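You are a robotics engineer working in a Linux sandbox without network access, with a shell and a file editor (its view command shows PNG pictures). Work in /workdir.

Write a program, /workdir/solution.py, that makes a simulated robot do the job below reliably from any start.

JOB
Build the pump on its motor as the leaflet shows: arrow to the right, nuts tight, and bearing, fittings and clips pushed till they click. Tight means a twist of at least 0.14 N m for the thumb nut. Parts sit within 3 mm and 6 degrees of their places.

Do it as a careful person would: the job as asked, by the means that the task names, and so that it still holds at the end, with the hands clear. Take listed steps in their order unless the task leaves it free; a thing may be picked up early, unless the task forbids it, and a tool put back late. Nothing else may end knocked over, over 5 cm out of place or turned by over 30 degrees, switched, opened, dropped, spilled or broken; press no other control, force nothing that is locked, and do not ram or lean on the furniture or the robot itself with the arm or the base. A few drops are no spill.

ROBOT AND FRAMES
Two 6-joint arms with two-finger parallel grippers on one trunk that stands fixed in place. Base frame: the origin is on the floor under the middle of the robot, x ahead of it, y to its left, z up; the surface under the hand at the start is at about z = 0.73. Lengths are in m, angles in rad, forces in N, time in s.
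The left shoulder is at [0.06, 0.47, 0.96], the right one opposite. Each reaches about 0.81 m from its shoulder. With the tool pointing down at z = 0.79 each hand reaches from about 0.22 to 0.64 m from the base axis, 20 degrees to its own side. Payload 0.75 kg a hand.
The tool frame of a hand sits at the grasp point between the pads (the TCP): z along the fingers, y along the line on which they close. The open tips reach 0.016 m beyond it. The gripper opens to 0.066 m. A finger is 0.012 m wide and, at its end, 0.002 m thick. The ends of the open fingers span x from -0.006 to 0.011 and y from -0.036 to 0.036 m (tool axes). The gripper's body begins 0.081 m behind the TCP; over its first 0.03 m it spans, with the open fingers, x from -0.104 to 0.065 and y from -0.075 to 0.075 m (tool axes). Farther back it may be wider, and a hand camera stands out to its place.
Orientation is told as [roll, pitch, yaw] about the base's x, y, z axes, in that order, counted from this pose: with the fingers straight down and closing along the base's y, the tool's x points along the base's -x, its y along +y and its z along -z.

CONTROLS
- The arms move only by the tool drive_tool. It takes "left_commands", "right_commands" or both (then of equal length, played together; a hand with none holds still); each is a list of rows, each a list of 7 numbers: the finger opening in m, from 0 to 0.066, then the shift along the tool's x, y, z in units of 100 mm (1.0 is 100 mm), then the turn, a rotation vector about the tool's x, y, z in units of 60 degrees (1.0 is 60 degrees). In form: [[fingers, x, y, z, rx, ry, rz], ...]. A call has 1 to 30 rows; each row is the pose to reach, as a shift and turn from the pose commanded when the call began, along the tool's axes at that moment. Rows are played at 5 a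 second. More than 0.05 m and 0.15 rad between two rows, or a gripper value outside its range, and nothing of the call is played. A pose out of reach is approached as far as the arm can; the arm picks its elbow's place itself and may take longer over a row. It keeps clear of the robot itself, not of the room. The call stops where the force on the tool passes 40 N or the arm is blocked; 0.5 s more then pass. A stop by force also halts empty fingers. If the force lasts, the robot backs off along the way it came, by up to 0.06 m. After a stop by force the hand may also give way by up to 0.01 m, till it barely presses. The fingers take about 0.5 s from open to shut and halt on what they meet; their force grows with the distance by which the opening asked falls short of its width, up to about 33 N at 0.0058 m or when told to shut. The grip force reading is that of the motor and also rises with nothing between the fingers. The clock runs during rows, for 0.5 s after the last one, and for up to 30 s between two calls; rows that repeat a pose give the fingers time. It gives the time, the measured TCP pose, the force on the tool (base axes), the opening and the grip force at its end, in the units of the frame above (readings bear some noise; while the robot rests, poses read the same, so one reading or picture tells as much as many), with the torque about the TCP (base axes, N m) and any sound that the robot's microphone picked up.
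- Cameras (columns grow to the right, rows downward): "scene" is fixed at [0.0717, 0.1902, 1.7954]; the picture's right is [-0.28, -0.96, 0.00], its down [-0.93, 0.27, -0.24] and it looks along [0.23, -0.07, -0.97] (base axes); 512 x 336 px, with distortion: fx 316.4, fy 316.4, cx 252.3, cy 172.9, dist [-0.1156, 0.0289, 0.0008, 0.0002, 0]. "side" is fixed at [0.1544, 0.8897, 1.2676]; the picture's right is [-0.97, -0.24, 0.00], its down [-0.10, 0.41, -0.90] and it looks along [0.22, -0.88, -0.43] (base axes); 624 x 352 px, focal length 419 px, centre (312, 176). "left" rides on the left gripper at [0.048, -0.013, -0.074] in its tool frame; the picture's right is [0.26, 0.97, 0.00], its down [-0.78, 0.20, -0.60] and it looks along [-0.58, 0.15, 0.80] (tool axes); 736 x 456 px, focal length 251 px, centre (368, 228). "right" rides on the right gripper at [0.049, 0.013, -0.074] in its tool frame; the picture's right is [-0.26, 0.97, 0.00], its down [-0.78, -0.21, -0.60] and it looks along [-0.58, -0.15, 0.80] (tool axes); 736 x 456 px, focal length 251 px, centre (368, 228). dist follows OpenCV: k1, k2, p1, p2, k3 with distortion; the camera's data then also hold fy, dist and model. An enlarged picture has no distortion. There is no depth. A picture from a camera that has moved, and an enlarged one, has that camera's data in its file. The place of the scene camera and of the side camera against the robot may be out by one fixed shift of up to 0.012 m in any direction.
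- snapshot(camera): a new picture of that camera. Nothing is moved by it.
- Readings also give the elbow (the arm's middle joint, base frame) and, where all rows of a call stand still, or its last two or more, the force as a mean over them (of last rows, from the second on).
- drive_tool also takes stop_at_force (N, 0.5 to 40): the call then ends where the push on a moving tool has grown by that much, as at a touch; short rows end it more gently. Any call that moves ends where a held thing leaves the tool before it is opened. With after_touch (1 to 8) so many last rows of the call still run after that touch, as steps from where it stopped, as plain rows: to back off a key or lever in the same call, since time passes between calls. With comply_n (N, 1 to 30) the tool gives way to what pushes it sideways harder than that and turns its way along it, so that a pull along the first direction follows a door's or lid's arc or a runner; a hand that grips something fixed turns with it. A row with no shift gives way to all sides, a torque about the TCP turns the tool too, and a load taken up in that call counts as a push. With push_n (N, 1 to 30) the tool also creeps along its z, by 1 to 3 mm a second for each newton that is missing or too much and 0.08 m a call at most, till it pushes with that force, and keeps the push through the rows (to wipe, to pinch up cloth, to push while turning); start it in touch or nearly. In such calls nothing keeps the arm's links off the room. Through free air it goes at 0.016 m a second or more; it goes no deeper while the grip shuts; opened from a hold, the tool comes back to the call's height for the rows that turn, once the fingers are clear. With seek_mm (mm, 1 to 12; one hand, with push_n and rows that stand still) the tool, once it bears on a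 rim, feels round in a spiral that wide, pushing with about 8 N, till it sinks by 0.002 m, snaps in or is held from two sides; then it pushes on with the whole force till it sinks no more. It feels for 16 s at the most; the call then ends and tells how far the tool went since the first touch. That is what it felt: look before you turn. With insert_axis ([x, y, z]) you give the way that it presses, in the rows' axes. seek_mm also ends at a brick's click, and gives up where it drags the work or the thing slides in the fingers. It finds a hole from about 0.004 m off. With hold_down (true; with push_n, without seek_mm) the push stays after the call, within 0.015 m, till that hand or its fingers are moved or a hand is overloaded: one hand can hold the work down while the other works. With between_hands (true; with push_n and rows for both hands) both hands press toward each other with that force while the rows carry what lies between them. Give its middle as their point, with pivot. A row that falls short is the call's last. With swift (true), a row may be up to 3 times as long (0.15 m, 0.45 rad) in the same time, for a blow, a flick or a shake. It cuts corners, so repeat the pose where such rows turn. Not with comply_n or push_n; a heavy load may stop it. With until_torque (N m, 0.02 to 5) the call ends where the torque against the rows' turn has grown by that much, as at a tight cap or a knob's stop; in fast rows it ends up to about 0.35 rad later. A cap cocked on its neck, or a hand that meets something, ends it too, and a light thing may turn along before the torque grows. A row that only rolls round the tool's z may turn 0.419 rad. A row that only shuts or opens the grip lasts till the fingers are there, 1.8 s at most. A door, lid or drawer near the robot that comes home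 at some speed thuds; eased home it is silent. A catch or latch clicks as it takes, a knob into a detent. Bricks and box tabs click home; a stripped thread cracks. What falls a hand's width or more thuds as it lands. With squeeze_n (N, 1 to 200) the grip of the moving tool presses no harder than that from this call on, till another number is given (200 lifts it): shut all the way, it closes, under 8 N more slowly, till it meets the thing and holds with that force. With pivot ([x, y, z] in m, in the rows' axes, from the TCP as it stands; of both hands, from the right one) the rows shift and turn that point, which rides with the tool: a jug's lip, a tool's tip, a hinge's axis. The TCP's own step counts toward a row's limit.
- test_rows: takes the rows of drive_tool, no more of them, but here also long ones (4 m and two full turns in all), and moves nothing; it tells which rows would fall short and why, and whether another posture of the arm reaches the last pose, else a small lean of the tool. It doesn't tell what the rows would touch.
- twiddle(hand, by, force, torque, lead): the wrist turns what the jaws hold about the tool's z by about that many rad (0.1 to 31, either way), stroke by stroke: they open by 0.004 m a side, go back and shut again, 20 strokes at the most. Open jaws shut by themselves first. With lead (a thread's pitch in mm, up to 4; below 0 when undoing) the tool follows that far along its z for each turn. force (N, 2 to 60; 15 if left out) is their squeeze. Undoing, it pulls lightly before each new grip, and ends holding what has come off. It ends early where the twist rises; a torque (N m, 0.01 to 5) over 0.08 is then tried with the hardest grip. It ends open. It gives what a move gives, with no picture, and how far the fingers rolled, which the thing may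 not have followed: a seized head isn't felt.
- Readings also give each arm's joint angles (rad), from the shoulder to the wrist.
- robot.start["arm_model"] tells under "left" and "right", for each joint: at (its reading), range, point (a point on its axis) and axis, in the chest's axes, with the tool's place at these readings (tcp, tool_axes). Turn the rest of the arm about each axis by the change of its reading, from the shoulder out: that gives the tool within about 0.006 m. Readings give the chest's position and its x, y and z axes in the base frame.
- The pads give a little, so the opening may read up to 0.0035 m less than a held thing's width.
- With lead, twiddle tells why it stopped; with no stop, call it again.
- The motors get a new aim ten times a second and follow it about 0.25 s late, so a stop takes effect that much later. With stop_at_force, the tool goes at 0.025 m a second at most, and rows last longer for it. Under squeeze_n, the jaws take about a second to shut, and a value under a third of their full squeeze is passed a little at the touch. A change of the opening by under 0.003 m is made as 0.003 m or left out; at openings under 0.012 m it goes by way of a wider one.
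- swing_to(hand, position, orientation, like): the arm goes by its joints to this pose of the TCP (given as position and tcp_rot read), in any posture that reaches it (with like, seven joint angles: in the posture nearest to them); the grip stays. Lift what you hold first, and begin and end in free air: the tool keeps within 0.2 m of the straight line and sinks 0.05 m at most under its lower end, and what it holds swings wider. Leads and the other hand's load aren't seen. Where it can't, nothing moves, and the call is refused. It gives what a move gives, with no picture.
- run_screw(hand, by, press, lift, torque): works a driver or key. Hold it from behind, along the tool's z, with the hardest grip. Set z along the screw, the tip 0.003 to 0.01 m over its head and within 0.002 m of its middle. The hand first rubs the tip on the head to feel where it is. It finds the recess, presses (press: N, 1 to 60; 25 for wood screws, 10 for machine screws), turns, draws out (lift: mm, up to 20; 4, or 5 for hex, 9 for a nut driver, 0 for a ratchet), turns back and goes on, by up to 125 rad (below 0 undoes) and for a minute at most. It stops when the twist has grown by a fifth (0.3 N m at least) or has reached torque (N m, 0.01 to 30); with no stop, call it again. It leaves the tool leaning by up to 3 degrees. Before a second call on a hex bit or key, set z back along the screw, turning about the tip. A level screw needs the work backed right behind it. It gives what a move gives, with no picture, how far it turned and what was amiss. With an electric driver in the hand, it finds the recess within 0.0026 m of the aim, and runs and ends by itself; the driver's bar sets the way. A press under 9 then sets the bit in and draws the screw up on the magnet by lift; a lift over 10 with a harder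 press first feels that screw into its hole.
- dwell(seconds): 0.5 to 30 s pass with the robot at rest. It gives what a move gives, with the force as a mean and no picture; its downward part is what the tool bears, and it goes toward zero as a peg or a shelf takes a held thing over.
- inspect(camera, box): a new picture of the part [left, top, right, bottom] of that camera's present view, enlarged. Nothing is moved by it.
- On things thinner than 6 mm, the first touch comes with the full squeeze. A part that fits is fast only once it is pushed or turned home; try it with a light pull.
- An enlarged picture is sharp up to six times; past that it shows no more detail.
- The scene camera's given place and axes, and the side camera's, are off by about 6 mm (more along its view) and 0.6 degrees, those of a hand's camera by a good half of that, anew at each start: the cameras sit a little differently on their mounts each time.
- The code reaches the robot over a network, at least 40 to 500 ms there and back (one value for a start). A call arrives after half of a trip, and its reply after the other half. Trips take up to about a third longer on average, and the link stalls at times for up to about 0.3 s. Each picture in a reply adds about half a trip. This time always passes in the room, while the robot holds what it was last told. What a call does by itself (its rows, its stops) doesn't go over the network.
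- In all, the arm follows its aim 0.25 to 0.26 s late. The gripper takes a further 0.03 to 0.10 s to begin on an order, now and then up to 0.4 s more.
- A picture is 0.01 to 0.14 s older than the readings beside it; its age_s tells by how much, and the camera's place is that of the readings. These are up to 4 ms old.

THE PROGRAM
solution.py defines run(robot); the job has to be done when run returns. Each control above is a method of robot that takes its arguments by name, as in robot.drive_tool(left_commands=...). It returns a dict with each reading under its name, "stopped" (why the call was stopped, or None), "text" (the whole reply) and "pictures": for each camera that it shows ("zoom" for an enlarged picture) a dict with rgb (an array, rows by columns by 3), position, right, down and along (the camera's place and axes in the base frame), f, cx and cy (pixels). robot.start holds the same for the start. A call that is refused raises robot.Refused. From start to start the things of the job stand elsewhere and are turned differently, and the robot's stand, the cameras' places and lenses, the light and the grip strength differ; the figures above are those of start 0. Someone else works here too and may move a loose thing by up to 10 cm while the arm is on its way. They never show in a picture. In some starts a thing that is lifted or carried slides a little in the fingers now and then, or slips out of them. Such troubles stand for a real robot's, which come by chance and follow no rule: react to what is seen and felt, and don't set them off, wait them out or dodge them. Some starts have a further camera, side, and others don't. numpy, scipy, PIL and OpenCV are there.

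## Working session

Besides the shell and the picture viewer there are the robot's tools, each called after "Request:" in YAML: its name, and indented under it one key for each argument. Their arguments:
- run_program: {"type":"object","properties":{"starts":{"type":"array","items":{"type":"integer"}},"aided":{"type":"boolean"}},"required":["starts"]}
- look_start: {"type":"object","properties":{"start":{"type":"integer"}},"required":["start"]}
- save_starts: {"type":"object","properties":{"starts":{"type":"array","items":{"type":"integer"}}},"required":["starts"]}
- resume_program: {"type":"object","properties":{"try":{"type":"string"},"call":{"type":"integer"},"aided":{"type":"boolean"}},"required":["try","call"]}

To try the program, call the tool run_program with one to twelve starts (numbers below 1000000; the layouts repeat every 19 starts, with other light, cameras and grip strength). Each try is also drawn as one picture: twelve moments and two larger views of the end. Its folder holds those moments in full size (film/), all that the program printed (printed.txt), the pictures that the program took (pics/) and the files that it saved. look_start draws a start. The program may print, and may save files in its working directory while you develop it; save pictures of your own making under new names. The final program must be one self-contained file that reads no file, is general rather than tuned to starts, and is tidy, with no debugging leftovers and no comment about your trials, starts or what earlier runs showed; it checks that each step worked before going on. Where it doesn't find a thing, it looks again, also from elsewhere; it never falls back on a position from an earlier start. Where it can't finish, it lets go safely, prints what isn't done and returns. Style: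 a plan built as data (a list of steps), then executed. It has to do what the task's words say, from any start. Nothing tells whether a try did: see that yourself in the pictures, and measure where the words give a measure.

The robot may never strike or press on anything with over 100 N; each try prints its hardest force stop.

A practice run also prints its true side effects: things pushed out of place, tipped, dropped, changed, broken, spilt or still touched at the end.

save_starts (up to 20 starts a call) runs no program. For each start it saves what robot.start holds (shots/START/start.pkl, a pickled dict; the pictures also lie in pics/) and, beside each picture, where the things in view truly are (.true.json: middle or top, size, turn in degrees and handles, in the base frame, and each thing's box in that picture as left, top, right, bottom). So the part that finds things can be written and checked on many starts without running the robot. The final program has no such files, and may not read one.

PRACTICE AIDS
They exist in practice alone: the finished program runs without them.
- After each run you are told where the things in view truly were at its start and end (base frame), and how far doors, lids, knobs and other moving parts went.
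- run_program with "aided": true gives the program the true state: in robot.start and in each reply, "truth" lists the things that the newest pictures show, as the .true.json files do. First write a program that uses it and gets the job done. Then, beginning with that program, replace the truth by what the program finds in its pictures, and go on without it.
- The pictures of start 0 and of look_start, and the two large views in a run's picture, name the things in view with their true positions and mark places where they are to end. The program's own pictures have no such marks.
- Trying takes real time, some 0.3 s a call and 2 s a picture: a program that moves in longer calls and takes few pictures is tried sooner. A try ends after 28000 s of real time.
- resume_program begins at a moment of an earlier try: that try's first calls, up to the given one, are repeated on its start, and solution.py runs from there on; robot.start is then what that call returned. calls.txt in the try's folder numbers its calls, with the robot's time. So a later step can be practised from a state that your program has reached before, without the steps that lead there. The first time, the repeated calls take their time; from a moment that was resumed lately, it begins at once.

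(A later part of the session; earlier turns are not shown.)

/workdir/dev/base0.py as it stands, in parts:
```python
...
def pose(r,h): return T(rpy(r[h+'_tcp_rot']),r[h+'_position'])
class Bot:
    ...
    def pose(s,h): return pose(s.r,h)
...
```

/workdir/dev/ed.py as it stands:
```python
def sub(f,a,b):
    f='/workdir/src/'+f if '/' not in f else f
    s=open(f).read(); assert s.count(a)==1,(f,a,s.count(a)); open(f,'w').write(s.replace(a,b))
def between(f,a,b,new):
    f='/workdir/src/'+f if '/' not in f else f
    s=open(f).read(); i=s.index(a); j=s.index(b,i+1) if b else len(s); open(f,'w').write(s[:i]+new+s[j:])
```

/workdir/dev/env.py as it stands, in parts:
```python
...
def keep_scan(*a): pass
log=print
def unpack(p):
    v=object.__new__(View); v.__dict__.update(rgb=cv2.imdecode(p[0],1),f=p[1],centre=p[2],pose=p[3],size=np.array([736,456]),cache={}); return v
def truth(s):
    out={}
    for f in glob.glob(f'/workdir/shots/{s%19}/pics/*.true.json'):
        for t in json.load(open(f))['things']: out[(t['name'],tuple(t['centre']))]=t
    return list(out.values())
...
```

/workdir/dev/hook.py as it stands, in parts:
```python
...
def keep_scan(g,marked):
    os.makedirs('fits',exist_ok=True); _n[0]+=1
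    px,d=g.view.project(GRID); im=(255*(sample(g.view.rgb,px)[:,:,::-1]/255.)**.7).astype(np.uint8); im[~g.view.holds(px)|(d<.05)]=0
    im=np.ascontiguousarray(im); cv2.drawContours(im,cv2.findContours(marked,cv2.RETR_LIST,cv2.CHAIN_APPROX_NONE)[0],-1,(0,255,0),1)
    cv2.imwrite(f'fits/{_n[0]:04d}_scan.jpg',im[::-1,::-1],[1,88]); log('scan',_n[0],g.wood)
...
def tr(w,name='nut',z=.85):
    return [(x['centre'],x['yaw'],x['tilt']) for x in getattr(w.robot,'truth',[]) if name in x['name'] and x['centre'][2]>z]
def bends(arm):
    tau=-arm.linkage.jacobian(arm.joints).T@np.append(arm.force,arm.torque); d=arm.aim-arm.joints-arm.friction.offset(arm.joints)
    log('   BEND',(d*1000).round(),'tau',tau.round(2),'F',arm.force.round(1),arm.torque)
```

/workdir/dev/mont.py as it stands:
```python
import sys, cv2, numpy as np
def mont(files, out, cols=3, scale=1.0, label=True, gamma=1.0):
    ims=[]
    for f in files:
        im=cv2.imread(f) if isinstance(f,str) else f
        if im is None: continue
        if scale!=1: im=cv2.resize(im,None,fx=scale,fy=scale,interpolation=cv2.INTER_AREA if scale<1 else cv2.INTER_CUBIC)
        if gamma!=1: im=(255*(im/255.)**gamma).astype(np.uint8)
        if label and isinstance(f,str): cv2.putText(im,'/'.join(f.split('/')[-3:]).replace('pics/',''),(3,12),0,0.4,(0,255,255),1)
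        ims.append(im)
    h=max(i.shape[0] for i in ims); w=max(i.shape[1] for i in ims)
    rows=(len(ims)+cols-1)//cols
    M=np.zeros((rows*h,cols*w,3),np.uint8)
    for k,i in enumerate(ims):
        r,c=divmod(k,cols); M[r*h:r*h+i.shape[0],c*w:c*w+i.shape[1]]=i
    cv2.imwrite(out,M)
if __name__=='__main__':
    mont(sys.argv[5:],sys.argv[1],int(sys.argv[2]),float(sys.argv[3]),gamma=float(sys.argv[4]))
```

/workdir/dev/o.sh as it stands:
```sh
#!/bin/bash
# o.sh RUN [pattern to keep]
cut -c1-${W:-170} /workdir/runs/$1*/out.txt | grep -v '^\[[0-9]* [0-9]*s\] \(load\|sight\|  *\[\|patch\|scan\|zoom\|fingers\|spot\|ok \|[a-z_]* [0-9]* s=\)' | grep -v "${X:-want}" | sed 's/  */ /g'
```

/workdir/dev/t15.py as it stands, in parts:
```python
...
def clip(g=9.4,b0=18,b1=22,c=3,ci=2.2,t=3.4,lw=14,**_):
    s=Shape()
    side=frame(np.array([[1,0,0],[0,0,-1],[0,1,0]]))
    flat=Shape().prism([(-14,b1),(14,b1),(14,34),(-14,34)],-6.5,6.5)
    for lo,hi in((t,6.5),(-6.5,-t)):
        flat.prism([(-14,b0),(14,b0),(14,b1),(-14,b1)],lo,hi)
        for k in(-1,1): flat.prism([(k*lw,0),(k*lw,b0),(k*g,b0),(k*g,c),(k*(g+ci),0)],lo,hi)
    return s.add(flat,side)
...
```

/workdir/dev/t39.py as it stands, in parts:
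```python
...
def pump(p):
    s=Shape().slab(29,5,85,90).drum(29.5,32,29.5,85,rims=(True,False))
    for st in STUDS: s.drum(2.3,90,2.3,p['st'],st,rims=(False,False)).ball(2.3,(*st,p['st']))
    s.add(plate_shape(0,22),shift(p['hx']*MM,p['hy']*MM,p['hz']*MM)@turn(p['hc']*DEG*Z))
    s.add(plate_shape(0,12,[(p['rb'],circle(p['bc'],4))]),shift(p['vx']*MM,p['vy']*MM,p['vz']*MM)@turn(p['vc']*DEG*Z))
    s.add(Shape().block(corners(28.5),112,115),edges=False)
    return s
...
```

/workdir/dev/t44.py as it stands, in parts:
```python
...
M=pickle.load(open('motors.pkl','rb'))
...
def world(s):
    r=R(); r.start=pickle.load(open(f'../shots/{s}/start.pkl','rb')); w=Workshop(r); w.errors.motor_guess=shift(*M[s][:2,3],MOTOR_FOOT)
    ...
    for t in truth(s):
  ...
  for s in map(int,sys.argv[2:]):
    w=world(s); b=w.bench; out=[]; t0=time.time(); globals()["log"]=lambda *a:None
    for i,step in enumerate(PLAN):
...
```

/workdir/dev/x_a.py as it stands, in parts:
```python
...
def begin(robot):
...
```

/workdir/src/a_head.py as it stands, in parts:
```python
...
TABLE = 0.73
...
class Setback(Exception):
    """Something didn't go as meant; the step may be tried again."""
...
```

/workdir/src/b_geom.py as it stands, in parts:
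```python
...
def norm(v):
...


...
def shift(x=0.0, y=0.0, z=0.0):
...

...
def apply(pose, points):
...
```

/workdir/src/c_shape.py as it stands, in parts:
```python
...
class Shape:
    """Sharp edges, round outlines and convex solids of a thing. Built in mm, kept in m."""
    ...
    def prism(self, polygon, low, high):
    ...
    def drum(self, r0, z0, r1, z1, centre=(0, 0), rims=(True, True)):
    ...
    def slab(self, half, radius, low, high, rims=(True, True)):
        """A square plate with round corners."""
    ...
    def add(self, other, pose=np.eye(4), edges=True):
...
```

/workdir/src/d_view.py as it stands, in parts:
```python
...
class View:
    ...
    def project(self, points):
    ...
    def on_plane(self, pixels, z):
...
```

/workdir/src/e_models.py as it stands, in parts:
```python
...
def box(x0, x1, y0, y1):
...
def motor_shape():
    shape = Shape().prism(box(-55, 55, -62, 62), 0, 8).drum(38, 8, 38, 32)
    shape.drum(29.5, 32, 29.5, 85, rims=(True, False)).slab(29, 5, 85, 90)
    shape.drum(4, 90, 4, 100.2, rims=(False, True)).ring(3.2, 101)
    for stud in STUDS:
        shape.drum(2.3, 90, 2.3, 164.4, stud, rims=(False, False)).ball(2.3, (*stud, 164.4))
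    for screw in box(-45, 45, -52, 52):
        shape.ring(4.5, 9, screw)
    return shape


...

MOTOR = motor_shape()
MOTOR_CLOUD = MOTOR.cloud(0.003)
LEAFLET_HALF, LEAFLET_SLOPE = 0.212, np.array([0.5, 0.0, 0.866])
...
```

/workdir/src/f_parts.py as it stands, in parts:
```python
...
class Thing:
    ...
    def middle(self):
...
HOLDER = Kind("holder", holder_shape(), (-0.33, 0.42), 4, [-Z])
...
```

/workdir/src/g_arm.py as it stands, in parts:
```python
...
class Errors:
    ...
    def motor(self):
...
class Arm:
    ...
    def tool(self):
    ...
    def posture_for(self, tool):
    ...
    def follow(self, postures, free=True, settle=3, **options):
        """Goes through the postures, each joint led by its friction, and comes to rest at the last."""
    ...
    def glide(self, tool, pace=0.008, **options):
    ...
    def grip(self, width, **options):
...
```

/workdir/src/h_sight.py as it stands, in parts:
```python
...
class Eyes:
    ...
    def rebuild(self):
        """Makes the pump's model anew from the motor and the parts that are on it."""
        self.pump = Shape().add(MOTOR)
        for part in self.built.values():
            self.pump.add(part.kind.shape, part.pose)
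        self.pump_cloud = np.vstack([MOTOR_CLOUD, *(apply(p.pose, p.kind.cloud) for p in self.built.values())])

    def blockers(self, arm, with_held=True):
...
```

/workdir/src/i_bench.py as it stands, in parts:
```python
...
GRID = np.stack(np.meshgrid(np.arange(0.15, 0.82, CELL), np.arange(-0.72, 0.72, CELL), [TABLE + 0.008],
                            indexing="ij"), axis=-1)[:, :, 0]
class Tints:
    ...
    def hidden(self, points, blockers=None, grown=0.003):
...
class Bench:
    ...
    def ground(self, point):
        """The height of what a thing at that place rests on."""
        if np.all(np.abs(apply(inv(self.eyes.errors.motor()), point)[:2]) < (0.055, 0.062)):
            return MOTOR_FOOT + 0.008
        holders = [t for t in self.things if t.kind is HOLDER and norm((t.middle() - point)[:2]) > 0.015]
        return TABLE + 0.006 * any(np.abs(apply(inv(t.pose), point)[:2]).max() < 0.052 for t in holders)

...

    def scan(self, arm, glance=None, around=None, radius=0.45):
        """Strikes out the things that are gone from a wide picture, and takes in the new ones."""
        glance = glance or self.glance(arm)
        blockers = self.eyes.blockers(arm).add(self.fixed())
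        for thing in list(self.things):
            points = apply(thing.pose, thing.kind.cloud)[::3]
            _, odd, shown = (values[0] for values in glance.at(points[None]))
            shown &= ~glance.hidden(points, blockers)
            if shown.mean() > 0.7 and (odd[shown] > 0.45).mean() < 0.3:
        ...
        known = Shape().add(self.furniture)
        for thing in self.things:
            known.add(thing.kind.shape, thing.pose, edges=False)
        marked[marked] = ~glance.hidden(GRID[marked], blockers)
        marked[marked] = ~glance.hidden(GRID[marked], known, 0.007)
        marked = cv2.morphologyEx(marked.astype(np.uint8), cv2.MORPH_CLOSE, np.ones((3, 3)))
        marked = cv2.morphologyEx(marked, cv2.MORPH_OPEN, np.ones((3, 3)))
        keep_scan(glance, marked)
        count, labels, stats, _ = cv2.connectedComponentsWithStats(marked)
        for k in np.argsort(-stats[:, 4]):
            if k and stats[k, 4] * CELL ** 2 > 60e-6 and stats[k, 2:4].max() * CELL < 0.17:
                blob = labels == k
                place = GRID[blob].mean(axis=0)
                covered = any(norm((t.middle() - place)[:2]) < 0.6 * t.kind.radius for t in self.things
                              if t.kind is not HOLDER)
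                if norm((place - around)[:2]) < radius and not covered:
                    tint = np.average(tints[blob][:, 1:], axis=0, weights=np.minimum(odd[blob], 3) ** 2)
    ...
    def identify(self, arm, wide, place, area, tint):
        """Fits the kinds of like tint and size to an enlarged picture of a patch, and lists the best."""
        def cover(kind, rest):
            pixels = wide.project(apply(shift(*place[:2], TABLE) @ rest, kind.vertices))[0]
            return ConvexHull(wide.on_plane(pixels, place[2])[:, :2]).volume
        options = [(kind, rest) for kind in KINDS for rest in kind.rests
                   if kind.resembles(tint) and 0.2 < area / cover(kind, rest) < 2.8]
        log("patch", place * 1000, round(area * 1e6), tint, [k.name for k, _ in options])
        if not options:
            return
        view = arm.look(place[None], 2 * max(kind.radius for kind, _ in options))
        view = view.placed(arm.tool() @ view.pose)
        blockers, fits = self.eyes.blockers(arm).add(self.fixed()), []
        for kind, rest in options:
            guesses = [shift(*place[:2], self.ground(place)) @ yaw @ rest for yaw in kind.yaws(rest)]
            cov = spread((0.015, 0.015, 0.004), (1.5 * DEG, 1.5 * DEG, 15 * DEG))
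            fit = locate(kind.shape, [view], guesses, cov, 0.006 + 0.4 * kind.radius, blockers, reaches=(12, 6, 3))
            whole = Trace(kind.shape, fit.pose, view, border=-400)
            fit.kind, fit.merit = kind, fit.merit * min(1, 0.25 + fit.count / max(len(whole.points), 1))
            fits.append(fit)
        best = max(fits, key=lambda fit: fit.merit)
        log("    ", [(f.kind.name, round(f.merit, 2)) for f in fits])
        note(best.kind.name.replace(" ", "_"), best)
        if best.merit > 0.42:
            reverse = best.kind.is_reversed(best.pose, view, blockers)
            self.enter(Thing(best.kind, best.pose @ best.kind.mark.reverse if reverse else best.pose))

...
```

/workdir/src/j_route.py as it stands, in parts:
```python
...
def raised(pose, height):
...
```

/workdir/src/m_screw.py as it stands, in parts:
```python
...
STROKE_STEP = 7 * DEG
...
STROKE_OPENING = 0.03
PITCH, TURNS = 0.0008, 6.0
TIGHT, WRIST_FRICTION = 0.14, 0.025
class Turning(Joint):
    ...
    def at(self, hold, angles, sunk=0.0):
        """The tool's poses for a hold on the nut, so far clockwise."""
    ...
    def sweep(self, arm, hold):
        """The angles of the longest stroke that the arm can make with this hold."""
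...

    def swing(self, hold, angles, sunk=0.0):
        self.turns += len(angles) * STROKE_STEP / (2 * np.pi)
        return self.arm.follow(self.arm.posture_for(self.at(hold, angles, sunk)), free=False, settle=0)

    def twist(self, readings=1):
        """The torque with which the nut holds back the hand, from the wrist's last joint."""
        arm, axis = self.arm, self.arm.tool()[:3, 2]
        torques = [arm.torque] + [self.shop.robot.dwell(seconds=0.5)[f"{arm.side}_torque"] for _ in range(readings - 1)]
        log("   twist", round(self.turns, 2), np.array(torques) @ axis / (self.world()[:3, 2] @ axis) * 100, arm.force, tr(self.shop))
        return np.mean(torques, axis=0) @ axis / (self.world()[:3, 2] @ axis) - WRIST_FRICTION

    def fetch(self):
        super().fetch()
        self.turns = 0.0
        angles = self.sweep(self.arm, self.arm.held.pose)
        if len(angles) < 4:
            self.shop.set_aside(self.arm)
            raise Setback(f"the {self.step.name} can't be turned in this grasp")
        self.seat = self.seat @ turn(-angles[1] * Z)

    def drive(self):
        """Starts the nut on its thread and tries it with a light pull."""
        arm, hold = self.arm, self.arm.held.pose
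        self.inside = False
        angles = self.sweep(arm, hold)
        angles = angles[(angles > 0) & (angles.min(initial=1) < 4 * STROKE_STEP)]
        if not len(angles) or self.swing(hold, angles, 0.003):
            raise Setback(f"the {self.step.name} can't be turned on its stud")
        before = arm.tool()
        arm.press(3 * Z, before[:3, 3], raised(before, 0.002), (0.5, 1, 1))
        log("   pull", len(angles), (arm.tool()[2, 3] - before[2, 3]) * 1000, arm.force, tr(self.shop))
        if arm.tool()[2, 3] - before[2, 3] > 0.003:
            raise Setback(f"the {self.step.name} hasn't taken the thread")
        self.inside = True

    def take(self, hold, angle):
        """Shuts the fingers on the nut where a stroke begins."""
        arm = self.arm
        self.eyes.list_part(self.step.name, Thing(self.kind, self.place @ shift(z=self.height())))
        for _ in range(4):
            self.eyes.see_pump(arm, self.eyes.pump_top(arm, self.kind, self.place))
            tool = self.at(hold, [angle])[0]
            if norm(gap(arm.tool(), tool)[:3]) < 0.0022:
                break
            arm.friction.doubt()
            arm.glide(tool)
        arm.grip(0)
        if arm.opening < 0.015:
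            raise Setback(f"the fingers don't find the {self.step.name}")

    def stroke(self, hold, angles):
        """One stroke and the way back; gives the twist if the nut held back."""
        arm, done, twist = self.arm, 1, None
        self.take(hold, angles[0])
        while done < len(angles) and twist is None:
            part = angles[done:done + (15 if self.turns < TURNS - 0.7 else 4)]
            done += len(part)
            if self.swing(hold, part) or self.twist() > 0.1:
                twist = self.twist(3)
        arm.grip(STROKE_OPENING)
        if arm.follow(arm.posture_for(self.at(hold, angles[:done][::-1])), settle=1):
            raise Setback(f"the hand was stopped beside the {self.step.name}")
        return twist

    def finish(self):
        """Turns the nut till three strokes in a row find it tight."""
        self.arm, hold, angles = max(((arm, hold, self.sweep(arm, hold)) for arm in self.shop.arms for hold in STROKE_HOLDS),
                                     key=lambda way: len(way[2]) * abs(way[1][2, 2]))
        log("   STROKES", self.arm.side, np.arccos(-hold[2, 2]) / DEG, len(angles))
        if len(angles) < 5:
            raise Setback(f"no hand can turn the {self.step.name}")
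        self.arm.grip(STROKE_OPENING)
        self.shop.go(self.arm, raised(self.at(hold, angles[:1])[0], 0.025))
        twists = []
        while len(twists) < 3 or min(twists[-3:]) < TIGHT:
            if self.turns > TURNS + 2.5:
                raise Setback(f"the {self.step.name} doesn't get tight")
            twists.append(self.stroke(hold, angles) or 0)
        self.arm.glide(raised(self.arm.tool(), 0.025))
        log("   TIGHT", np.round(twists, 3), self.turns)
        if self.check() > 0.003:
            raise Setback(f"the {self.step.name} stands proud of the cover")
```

View /workdir/dev/m.png

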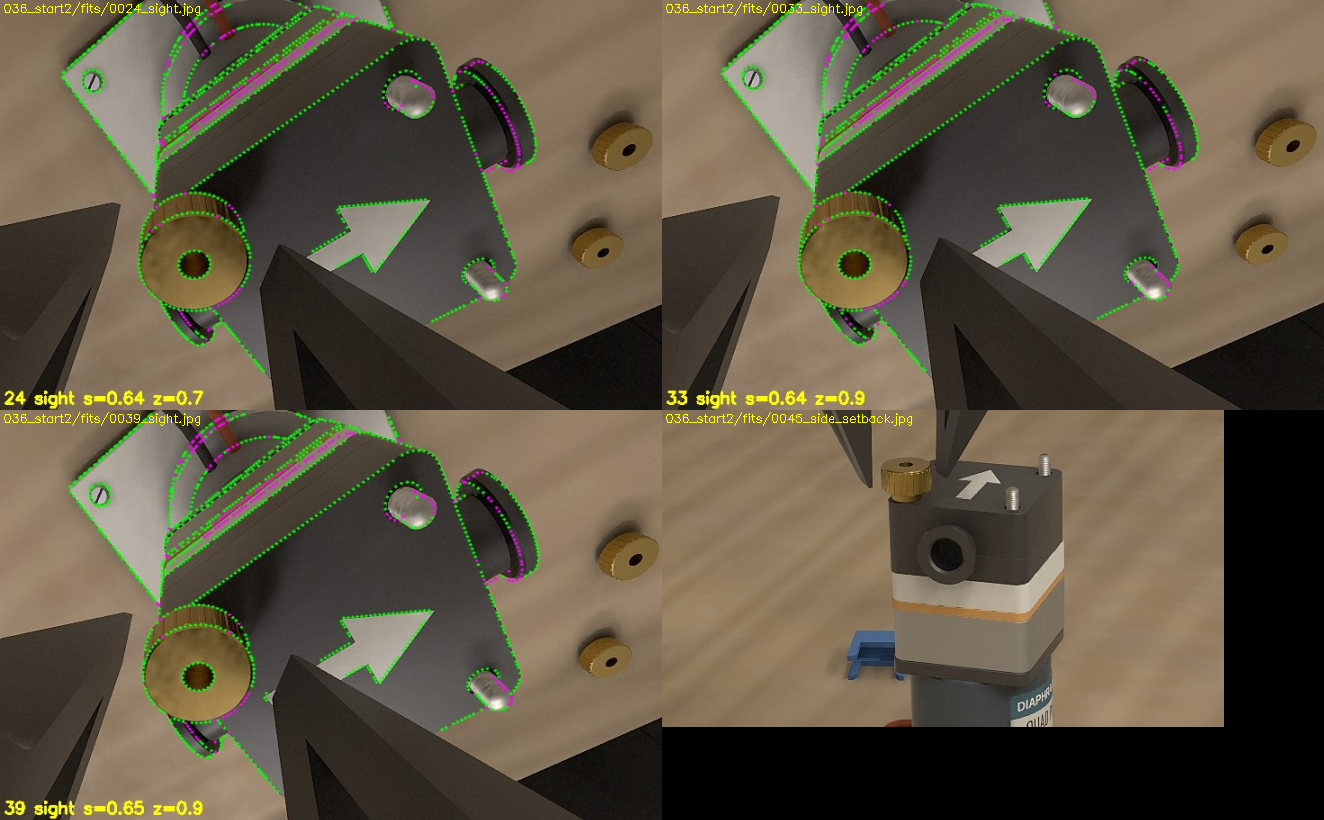

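```bash
cd /workdir; grep -n twiddle runs/033_start2/calls.txt; X='want' W=420 dev/o.sh 033 | tail -45; ls runs/033_start2 runs/036_start2
```

```text
539:539 918.1 s twiddle
[511 306s] T 1939 0.07 [ 1. -23. -11. -3. -5. -2.] [-2.4 1.6 0.8] 0.018 [([0.438, 0.128, 0.897], 123.0, 0)]
[512 310s] T 1946 0.04 [ 1. -24. -9. -2. -6. -3.] [-2.2 2.8 0.8] 0.018 [([0.438, 0.128, 0.897], 116.0, 0)]
[513 314s] T 1953 0.07 [ 0. -25. -10. -2. -6. -7.] [0.3 0.9 2.9] 0.018 [([0.438, 0.128, 0.897], 109.0, 0)]
[517 325s] off [ 0.64 0.34 -0.28] -0.0399550829994101 [([0.438, 0.128, 0.897], 109.0, 0)]
[518 330s] grip 0.018
[519 333s] T 1960 0.059 [ 2. -23. -11. -3. -3. -5.] [-0.1 0.8 0.1] 0.018 [([0.438, 0.128, 0.897], 103.0, 0)]
[520 338s] T 1967 0.04 [ 2. -22. -13. -3. -0. -0.] [-2. 2.7 -0.4] 0.018 [([0.438, 0.128, 0.897], 95.0, 0)]
[521 342s] T 1974 0.06 [ 3. -20. -14. -2. 1. -7.] [0.3 0.7 0.6] 0.018 [([0.438, 0.128, 0.897], 89.0, 0)]
[522 346s] T 1981 0.071 [ 2. -23. -12. -1. -4. -3.] [-0.9 0.9 0.4] 0.018 [([0.438, 0.128, 0.897], 81.0, 0)]
[523 350s] T 1988 0.08 [ 1. -21. -15. -2. -0. -2.] [ 0. 0.6 -0.4] 0.018 [([0.438, 0.128, 0.897], 74.0, 0)]
[524 354s] T 1995 0.08 [ 2. -22. -11. -1. -3. -1.] [-1. 2. -0.1] 0.018 [([0.438, 0.128, 0.897], 67.0, 0)]
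[525 359s] T 2002 0.07 [ 3. -20. -12. -2. -1. -4.] [-2. 1.4 -1. ] 0.018 [([0.438, 0.128, 0.897], 60.0, 0)]
[526 363s] T 2009 0.08 [ 3. -18. -16. -2. 1. -5.] [-0.5 1.5 -0.9] 0.018 [([0.438, 0.128, 0.897], 53.0, 0)]
[527 368s] T 2016 0.05 [ 2. -22. -11. -1. -3. -1.] [-1. 1.6 0.2] 0.018 [([0.438, 0.128, 0.897], 46.0, 0)]
[528 373s] T 2023 0.041 [ 2. -21. -13. -1. -3. -4.] [-2.5 2.4 0.9] 0.018 [([0.438, 0.128, 0.897], 39.0, 0)]
[529 377s] T 2030 0.03 [ 2. -21. -13. -1. -3. -7.] [-1.9 0.5 0.2] 0.018 [([0.438, 0.128, 0.897], 33.0, 0)]
[530 383s] T 2058 0.07 [ 1. -21. -14. -2. -1. -2.] [-1.7 1.1 0.8] 0.018 [([0.438, 0.128, 0.897], 4.0, 0)]
[531 390s] T 2086 0.08 [ 2. -21. -12. -2. -4. -5.] [-2.5 0.4 0.5] 0.018 [([0.438, 0.128, 0.897], -23.0, 0)]
[532 397s] T 2114 0.09 [ 3. -21. -12. -2. -3. -2.] [-2.4 1.2 -0.4] 0.018 [([0.438, 0.128, 0.897], -52.0, 0)]
[533 405s] T 2142 0.23 [ 4. -21. -14. -4. -2. -10.] [-1.2 0.7 4. ] 0.018 [([0.438, 0.128, 0.897], -79.0, 0)]
[534 413s] T 2170 0.11 [ 0. -20. -12. -5. 4. -7.] [-1.7 0.3 0.3] 0.0184 [([0.438, 0.128, 0.897], -89.0, 0)]
[535 420s] T 2198 0.19 [ -5. -21. -9. -6. -2. -7.] [-2.5 0.6 1.2] 0.0184 [([0.438, 0.128, 0.897], -92.0, 0)]
[536 427s] T 2226 0.229 [ -5. -22. -9. -13. -14. -6.] [-6.6 2.4 2.3] 0.018 [([0.438, 0.128, 0.897], -92.0, 0)]
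[537 434s] ROBOT drive_tool stopped in row 5 (left hand): the held thing left the tool; the commanded pose is now the measured one []
[537 434s] T 2254 0.019 [ 2. -21. -13. -4. -1. 6.] [-2.4 1.6 2.4] 0.0 [([0.438, 0.128, 0.897], -92.0, 0)]
[538 437s] [([0.438, 0.128, 0.897], -92.0, 0)] -0.008779109906139955
[538 445s] left_torque: [0.01, 0.06, 0.0]
left_opening: 0.0
left_finger_force: 12.0
left_joint angles: [0.796, 0.592, 0.0, 1.201, -0.094, 1.405, -2.436]
left_elbow: [0.2109, 0.3151, 1.176]
right_position: [0.2925, -0.4708, 1.0631]
right_tcp_rot: [-0.03, -0.044, -0.017]
right_wrist_force: [-0.5, -0.5, 0.8]
right_mean force: [0.12, 0.13, 0.12]
right_torque: [0.02, -0.02, 0.01]
right_opening: 0.066
right_finger_force: 0.1
right_joint angles: [0.024, -0.447, 0.0, 1.997, -0.033, 1.55, 0.042]
right_elbow: [-0.0161, -0.472, 1.256]
chest position: [-0.0001, 0.0001, 0.9599]
chest axes: [[1.0, 0.0, 0.0], [0.0, 1.0, 0.0], [0.0, 0.0, 1.0]]
fingers rolled: 0.0
strokes: 0
stopped: the jaws are shut, and hold nothing
runs/033_start2:
calls.txt
film
film.png
fits
out.txt
pics
printed.txt
solution.py

runs/036_start2:
calls.txt
film
film.png
fits
out.txt
pics
printed.txt
solution.py
state_setback1.pkl
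state_setback2.pkl
state_setback3.pkl
```

```bash
cd /workdir/dev; python3 - <<'E'
from ed import *
between('m_screw.py','    def twist(self','    def fetch(self','''    def twist(self):
        """The torque with which the nut holds back the hand, from the wrist's last joint."""
        arm, axis = self.arm, self.arm.tool()[:3, 2]
        return arm.torque @ axis / (self.world()[:3, 2] @ axis) - WRIST_FRICTION

''')
between('m_screw.py','    def drive(self','    def take(self','''    def drive(self):
        """Starts the nut on its thread."""
        hold = self.arm.held.pose
        angles = self.sweep(self.arm, hold)
        angles = angles[(angles > 0) & (angles.min(initial=1) < 4 * STROKE_STEP)]
        if not len(angles) or self.swing(hold, angles):
            self.inside = False
            raise Setback(f"the {self.step.name} can't be turned on its stud")

''')
between('m_screw.py','    def swing(self','    def twist(self','''    def swing(self, hold, angles):
        """Turns the hand through the angles; it bears down on the nut till the thread must have taken."""
        tools = self.at(hold, angles, 0.003 * (self.turns < 1))
        self.turns += len(angles) * STROKE_STEP / (2 * np.pi)
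        stopped = self.arm.follow(self.arm.posture_for(tools), free=False, settle=0)
        log("   twist", round(self.turns, 2), round(self.twist(), 3), self.arm.force, tr(self.shop)[-4:])
        return stopped

''')
between('m_screw.py','    def stroke(self','    def finish(self','''    def stroke(self, hold, angles):
        """One stroke and the way back; gives the twists that were read once the nut held back."""
        arm, done, twists = self.arm, 1, []
        self.take(hold, angles[0])
        while done < len(angles) and len(twists) < 3:
            part = angles[done:done + (2 if twists else 12 if self.turns < TURNS - 0.6 else 4)]
            done += len(part)
            if self.swing(hold, part):
                break
            if twists or self.twist() > 0.1:
                twists.append(self.twist())
        arm.grip(STROKE_OPENING)
        if arm.follow(arm.posture_for(self.at(hold, angles[:done][::-1])), settle=1):
            raise Setback(f"the hand was stopped beside the {self.step.name}")
        return twists

''')
sub('m_screw.py','''        """Turns the nut till three strokes in a row find it tight."""''','''        """Turns the nut till two strokes have read the twist that is asked for, and one stroke more."""''')
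between('m_screw.py','        twists = []\n        while len(twists) < 3 or min','        self.arm.glide(raised(self.arm.tool(), 0.025))','''        twists, limit = [], max(self.turns, TURNS) + 2.5
        while sum(twist >= TIGHT for twist in twists[:-1]) < 2:
            if self.turns > limit:
                raise Setback(f"the {self.step.name} doesn't get tight")
            twists.append(max(self.stroke(hold, angles), default=0))
''')
sub('/workdir/dev/env.py','log=print\n','log=print\ndef bends(*a): pass\ndef tr(*a): return []\nKK=np.array([1000]*3+[57.3]*3)\n')
sub('/workdir/dev/t44.py',"globals()[\"log\"]=lambda *a:None","__import__('env').log=lambda *a:None")
E
cat > t47.py <<'E'
from t44 import *
for s in range(19):
    w=world(s); m=w.errors.motor()[:3,3]
    print(s,(m[:2]*1000).round(),[(t.kind.name[:4],((t.middle()-m)*1000).round().astype(int).tolist(),round(t.pose[2,2])) for t in w.bench.things if norm((t.middle()-m)[:2])<.09+t.kind.radius*.5])
E
python3 t47.py; python3 mont.py m.png 3 0.85 1 ../shots/15/pics/*scene.png ../shots/16/pics/*scene.png ../shots/10/pics/*scene.png ../shots/15/pics/*right.png ../shots/16/pics/*right.png ../shots/10/pics/*left.png
```

```text
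0 [464.  -5.] [('cart', [-78, -2, 4], 0)]
1 [409. -95.] []
2 [446. 145.] []
3 [412.   9.] []
4 [502.   8.] [('bear', [-83, 27, 5], 1)]
5 [453. -58.] []
6 [456. -58.] []
7 [ 419. -103.] []
8 [421.  91.] []
9 [412.  95.] []
10 [ 409. -107.] []
11 [ 404. -105.] [('thum', [-82, 5, 5], 1)]
12 [450. 153.] []
13 [461. -44.] []
14 [417. 201.] []
15 [ 499. -195.] [('cart', [45, 29, 17], 1)]
16 [412. -84.] [('cart', [7, 39, 17], 1)]
17 [465. -55.] []
18 [416. -93.] []
```

View /workdir/dev/m.png

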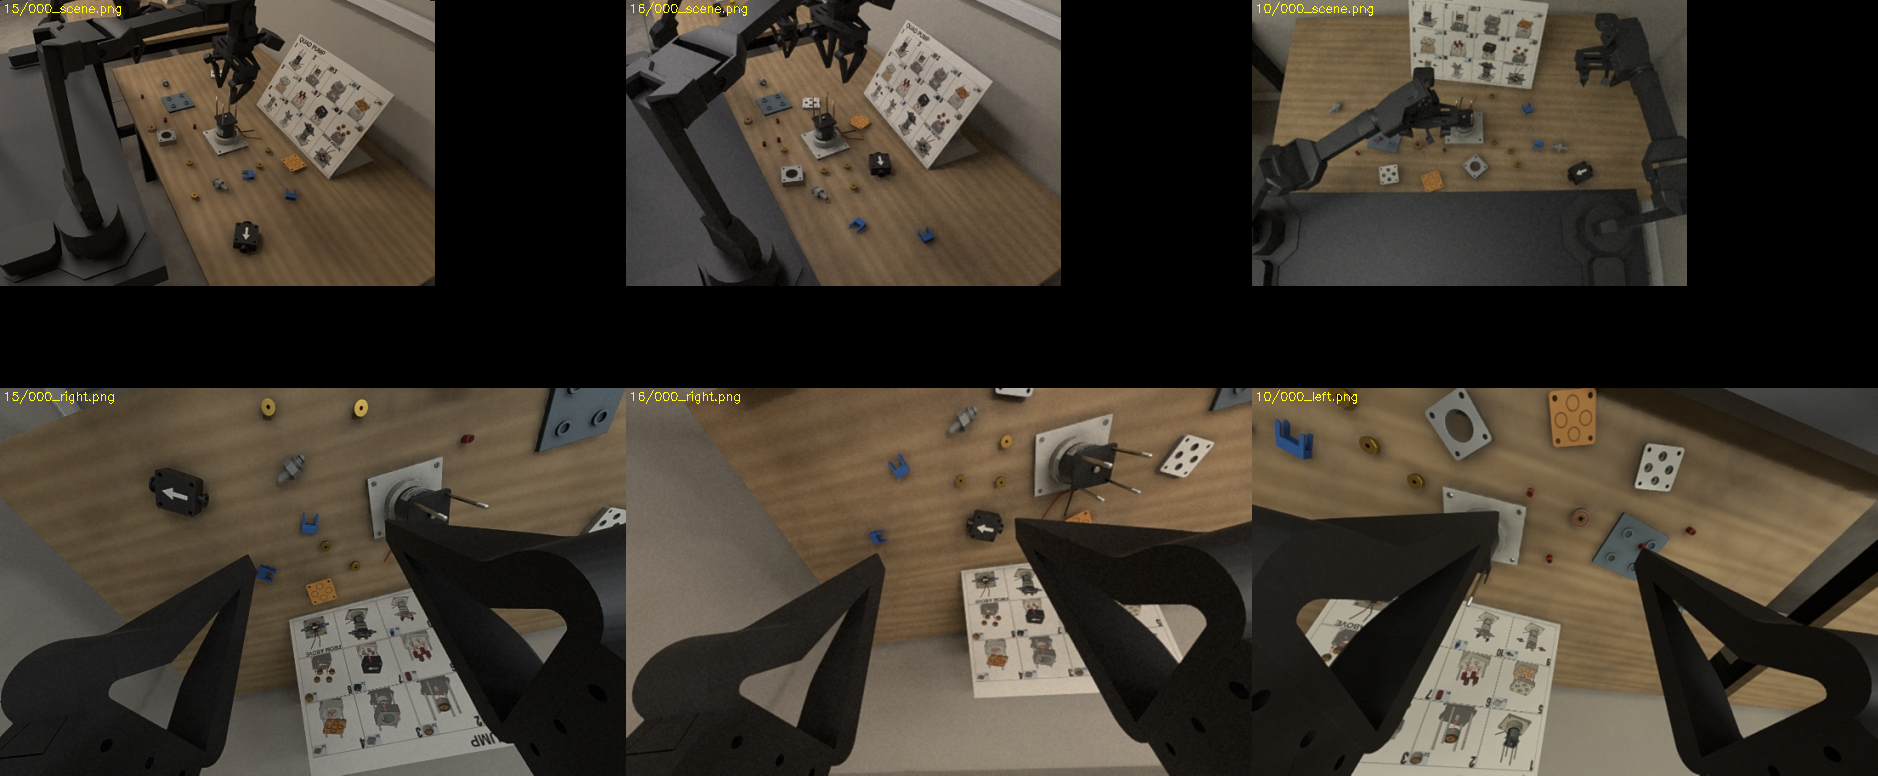

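```bash
cd /workdir/dev; cat > t48.py <<'E'
from t44 import *
fs=[]
for s in (10,15,16):
    for f in sorted(glob.glob(f'../shots/{s}/pics/*.true.json')):
        for t in json.load(open(f))['things']:
            if 'cartr' in t['name'] and t['centre'][2]>.742:
                print(s,f.split('/')[-1],t)
                im=cv2.imread(f.replace('.true.json','.png')); b=t['box']; c=np.array([(b[0]+b[2])/2,(b[1]+b[3])/2])
                o=cv2.getRectSubPix(im,(110,80),tuple(map(float,c))); o=cv2.resize(o,None,fx=4,fy=4,interpolation=cv2.INTER_CUBIC)
                n=f'/tmp/c{s}_{len(fs)}.png'; cv2.imwrite(n,o); fs.append(n)
    print([(t['name'],t['centre']) for t in truth(s) if 'motor' in t['name'] or 'leaflet' in t['name']],M[s][:3,3])
os.system('python3 mont.py m.png 3 1 0.7 '+' '.join(fs))
E
python3 t48.py
```

```text
10 000_left.true.json {'name': 'valve cartridge', 'centre': [0.372, 0.173, 0.748], 'size': [0.012, 0.012, 0.018], 'yaw': -128.0, 'tilt': 0, 'foot_top_z': [0.739, 0.757], 'box': [454, 182, 465, 191]}
10 000_right.true.json {'name': 'valve cartridge', 'centre': [0.372, 0.173, 0.748], 'size': [0.012, 0.012, 0.018], 'yaw': -128.0, 'tilt': 0, 'foot_top_z': [0.739, 0.757]}Traceback (most recent call last):
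  File "/workdir/dev/t48.py", line 8, in <module>
    im=cv2.imread(f.replace('.true.json','.png')); b=t['box']; c=np.array([(b[0]+b[2])/2,(b[1]+b[3])/2])
                                                     ~^^^^^^^
KeyError: 'box'
```

View /workdir/dev/m.png

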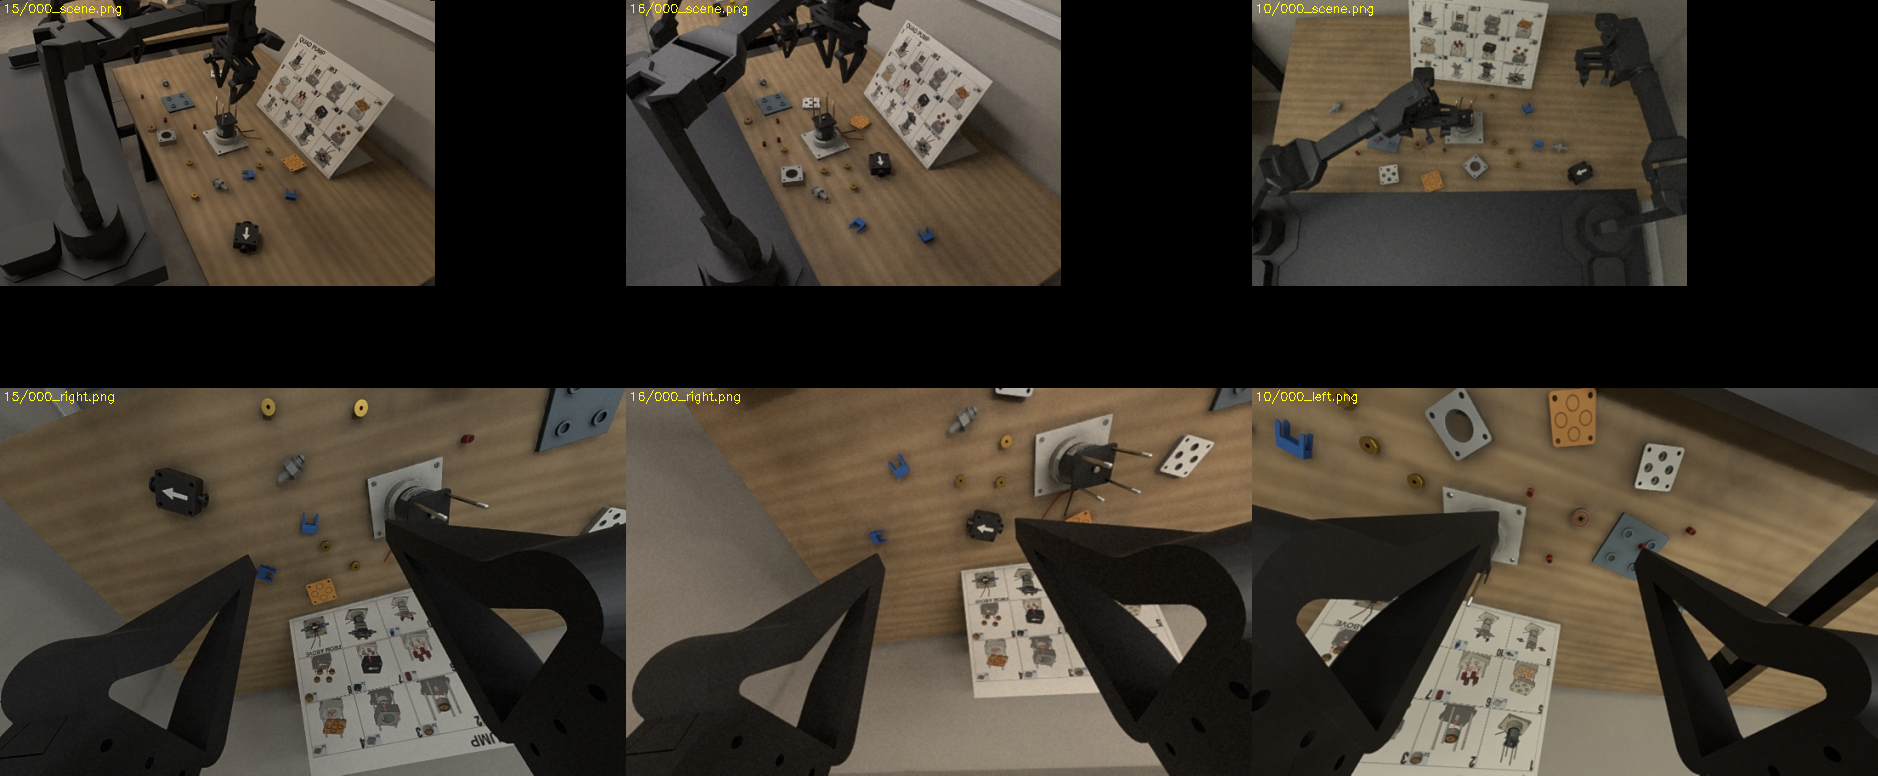

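```bash
cd /workdir/dev; sed -i "s/if 'cartr' in t\['name'\] and t\['centre'\]\[2\]>.742:/if 'cartr' in t['name'] and t['centre'][2]>.742 and 'box' in t:/" t48.py; python3 t48.py
```

```text
10 000_left.true.json {'name': 'valve cartridge', 'centre': [0.372, 0.173, 0.748], 'size': [0.012, 0.012, 0.018], 'yaw': -128.0, 'tilt': 0, 'foot_top_z': [0.739, 0.757], 'box': [454, 182, 465, 191]}
10 000_scene.true.json {'name': 'valve cartridge', 'centre': [0.372, 0.173, 0.748], 'size': [0.012, 0.012, 0.018], 'yaw': -128.0, 'tilt': 0, 'foot_top_z': [0.739, 0.757], 'box': [148, 160, 154, 166]}
10 000_side.true.json {'name': 'valve cartridge', 'centre': [0.372, 0.173, 0.748], 'size': [0.012, 0.012, 0.018], 'yaw': -128.0, 'tilt': 0, 'foot_top_z': [0.739, 0.757], 'box': [309, 252, 314, 260]}
[] [ 0.409 -0.107  0.73 ]
15 000_side.true.json {'name': 'valve cartridge', 'centre': [0.544, -0.166, 0.749], 'size': [0.012, 0.012, 0.018], 'yaw': 5.0, 'tilt': 0, 'foot_top_z': [0.74, 0.758], 'box': [301, 220, 306, 229]}
[] [ 0.499 -0.195  0.73 ]
16 000_left.true.json {'name': 'valve cartridge', 'centre': [0.419, -0.045, 0.749], 'size': [0.012, 0.012, 0.018], 'yaw': -116.0, 'tilt': 0, 'foot_top_z': [0.74, 0.758], 'box': [293, 134, 304, 146]}
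16 000_side.true.json {'name': 'valve cartridge', 'centre': [0.419, -0.045, 0.749], 'size': [0.012, 0.012, 0.018], 'yaw': -116.0, 'tilt': 0, 'foot_top_z': [0.74, 0.758], 'box': [265, 205, 270, 214]}
[] [ 0.412 -0.084  0.736]
```

View /workdir/dev/m.png

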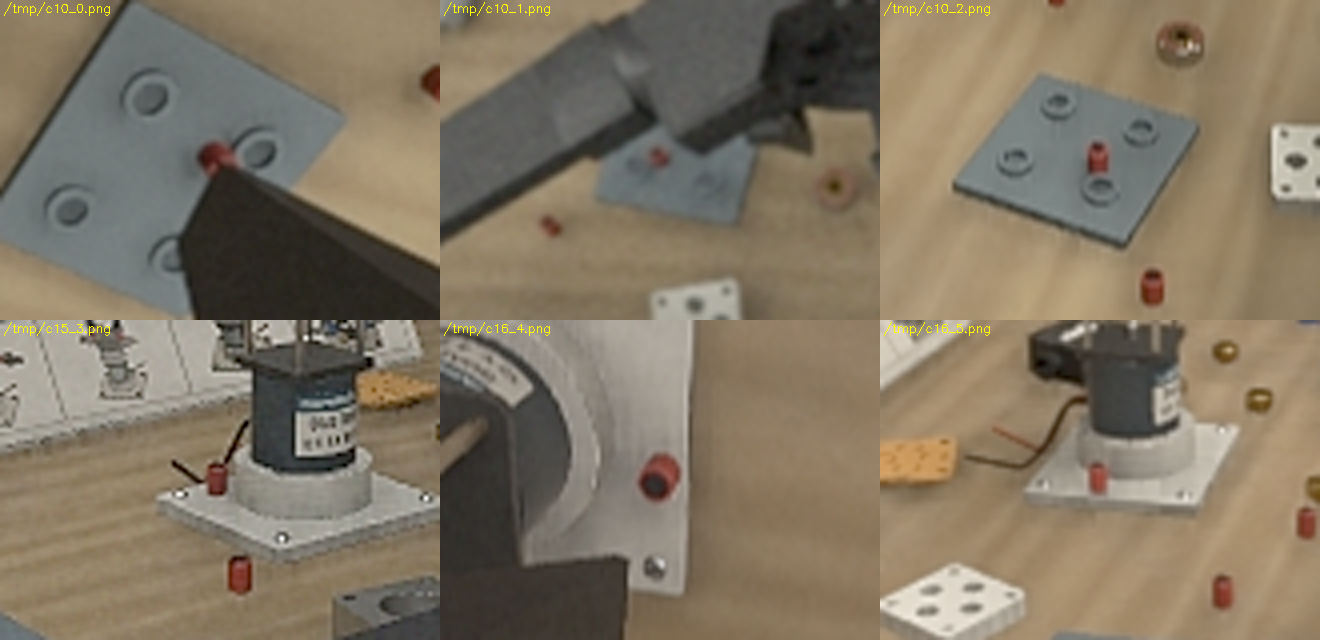

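```bash
cd /workdir/dev; python3 - <<'E'
from ed import *
sub('e_models.py','''    shape = Shape().prism(box(-55, 55, -62, 62), 0, 8).drum(38, 8, 38, 32)
    shape.drum(29.5, 32, 29.5, 85, rims=(True, False)).slab(29, 5, 85, 90)''','''    shape = Shape().drum(38, 8, 38, 32).drum(29.5, 32, 29.5, 85, rims=(True, False)).slab(29, 5, 85, 90)''')
sub('e_models.py','''MOTOR = motor_shape()
''','''MOTOR_BODY, MOTOR_PLATE = motor_shape(), Shape().prism(box(-55, 55, -62, 62), 0, 8)
MOTOR = Shape().add(MOTOR_BODY).add(MOTOR_PLATE)
''')
sub('h_sight.py','''        self.pump = Shape().add(MOTOR)
        for part in self.built.values():
            self.pump.add(part.kind.shape, part.pose)
''','''        self.tower = Shape().add(MOTOR_BODY)
        for part in self.built.values():
            self.tower.add(part.kind.shape, part.pose)
        self.pump = Shape().add(self.tower).add(MOTOR_PLATE)
''')
sub('i_bench.py','''        return TABLE + 0.006 * any(''','''        return TABLE + 0.0085 * any(''')
between('i_bench.py','    def scan(self','        count, labels, stats','''    def strike(self, glance):
        """Strikes out the things that are gone from a wide picture."""
        for thing in list(self.things):
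            points = apply(thing.pose, thing.kind.cloud)[::3]
            _, odd, shown = (values[0] for values in glance.at(points[None]))
            shown &= ~glance.hidden(points)
            if shown.mean() > 0.7 and (odd[shown] > 0.45).mean() < 0.3:
                log("gone", thing.kind.name, thing.middle() * 1000)
                self.things.remove(thing)

    def unexplained(self, arm, glance, region):
        """Where a wide picture shows something new: unlike wood, or on a grey plate unlike both wood and grey."""
        tints, odd, shown = glance.at(GRID)
        motor, grey = self.eyes.errors.motor(), HOLDER.tints[0]
        fixed = self.eyes.blockers(arm).add(self.eyes.tower, motor, edges=False)
        known, plates = Shape().add(self.furniture), Shape().add(MOTOR_PLATE, motor)
        for thing in self.things:
            (plates if thing.kind is HOLDER else known).add(thing.kind.shape, thing.pose, edges=False)
        share = np.clip(tints[..., 1:] @ grey / (grey @ grey), 0, 1.2)
        vivid = np.linalg.norm(tints[..., 1:] - share[..., None] * grey, axis=2) > 0.2
        marked = shown & (odd > 0.62) & region
        for shape, grown, masked in ((fixed, 0.003, True), (known, 0.007, True), (plates, 0.006, ~vivid)):
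            asked = marked & masked
            marked[asked] = ~glance.hidden(GRID[asked], shape, grown)
        marked = cv2.morphologyEx(marked.astype(np.uint8), cv2.MORPH_CLOSE, np.ones((3, 3)))
        return cv2.morphologyEx(marked, cv2.MORPH_OPEN, np.ones((3, 3)))

    def scan(self, arm, around=None, radius=0.45):
        """Brings the list of things up to date from a wide picture."""
        glance = self.glance(arm)
        self.strike(glance)
        around = glance.view.pose[:3, 3] if around is None else around
        tints, odd, _ = glance.at(GRID)
        marked = self.unexplained(arm, glance, np.linalg.norm(GRID[..., :2] - around[:2], axis=2) < radius + 0.1)
        keep_scan(glance, marked)
''')
sub('i_bench.py','''        def cover(kind, rest):
            pixels = wide.project(apply(shift(*place[:2], TABLE) @ rest, kind.vertices))[0]
            return ConvexHull(wide.on_plane(pixels, place[2])[:, :2]).volume
''','''        def cover(kind, rest):
            pixels = wide.project(apply(shift(*place[:2], ground) @ rest, kind.vertices))[0]
            return ConvexHull(wide.on_plane(pixels, GRID[0, 0, 2])[:, :2]).volume
        ground = self.ground(place)
        place = wide.on_plane(wide.project(place)[0], place[2] + ground - TABLE)
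''')
sub('i_bench.py','guesses = [shift(*place[:2], self.ground(place)) @ yaw','guesses = [shift(*place[:2], ground) @ yaw')
E
grep -n "scan(" ../src/*.py | grep -v "def "; cat > x_t.py <<'E'
def run(robot):
    w=begin(robot)
E
./build.sh hook.py x_a.py x_t.py
```

```text
../src/i_bench.py:159:        keep_scan(glance, marked)
../src/k_work.py:71:                self.bench.scan(arm)
../src/k_work.py:102:        self.bench.scan(arm, around=thing.middle(), radius=0.15)
../src/k_work.py:179:                self.bench.scan(arm)
2287 solution.py
```

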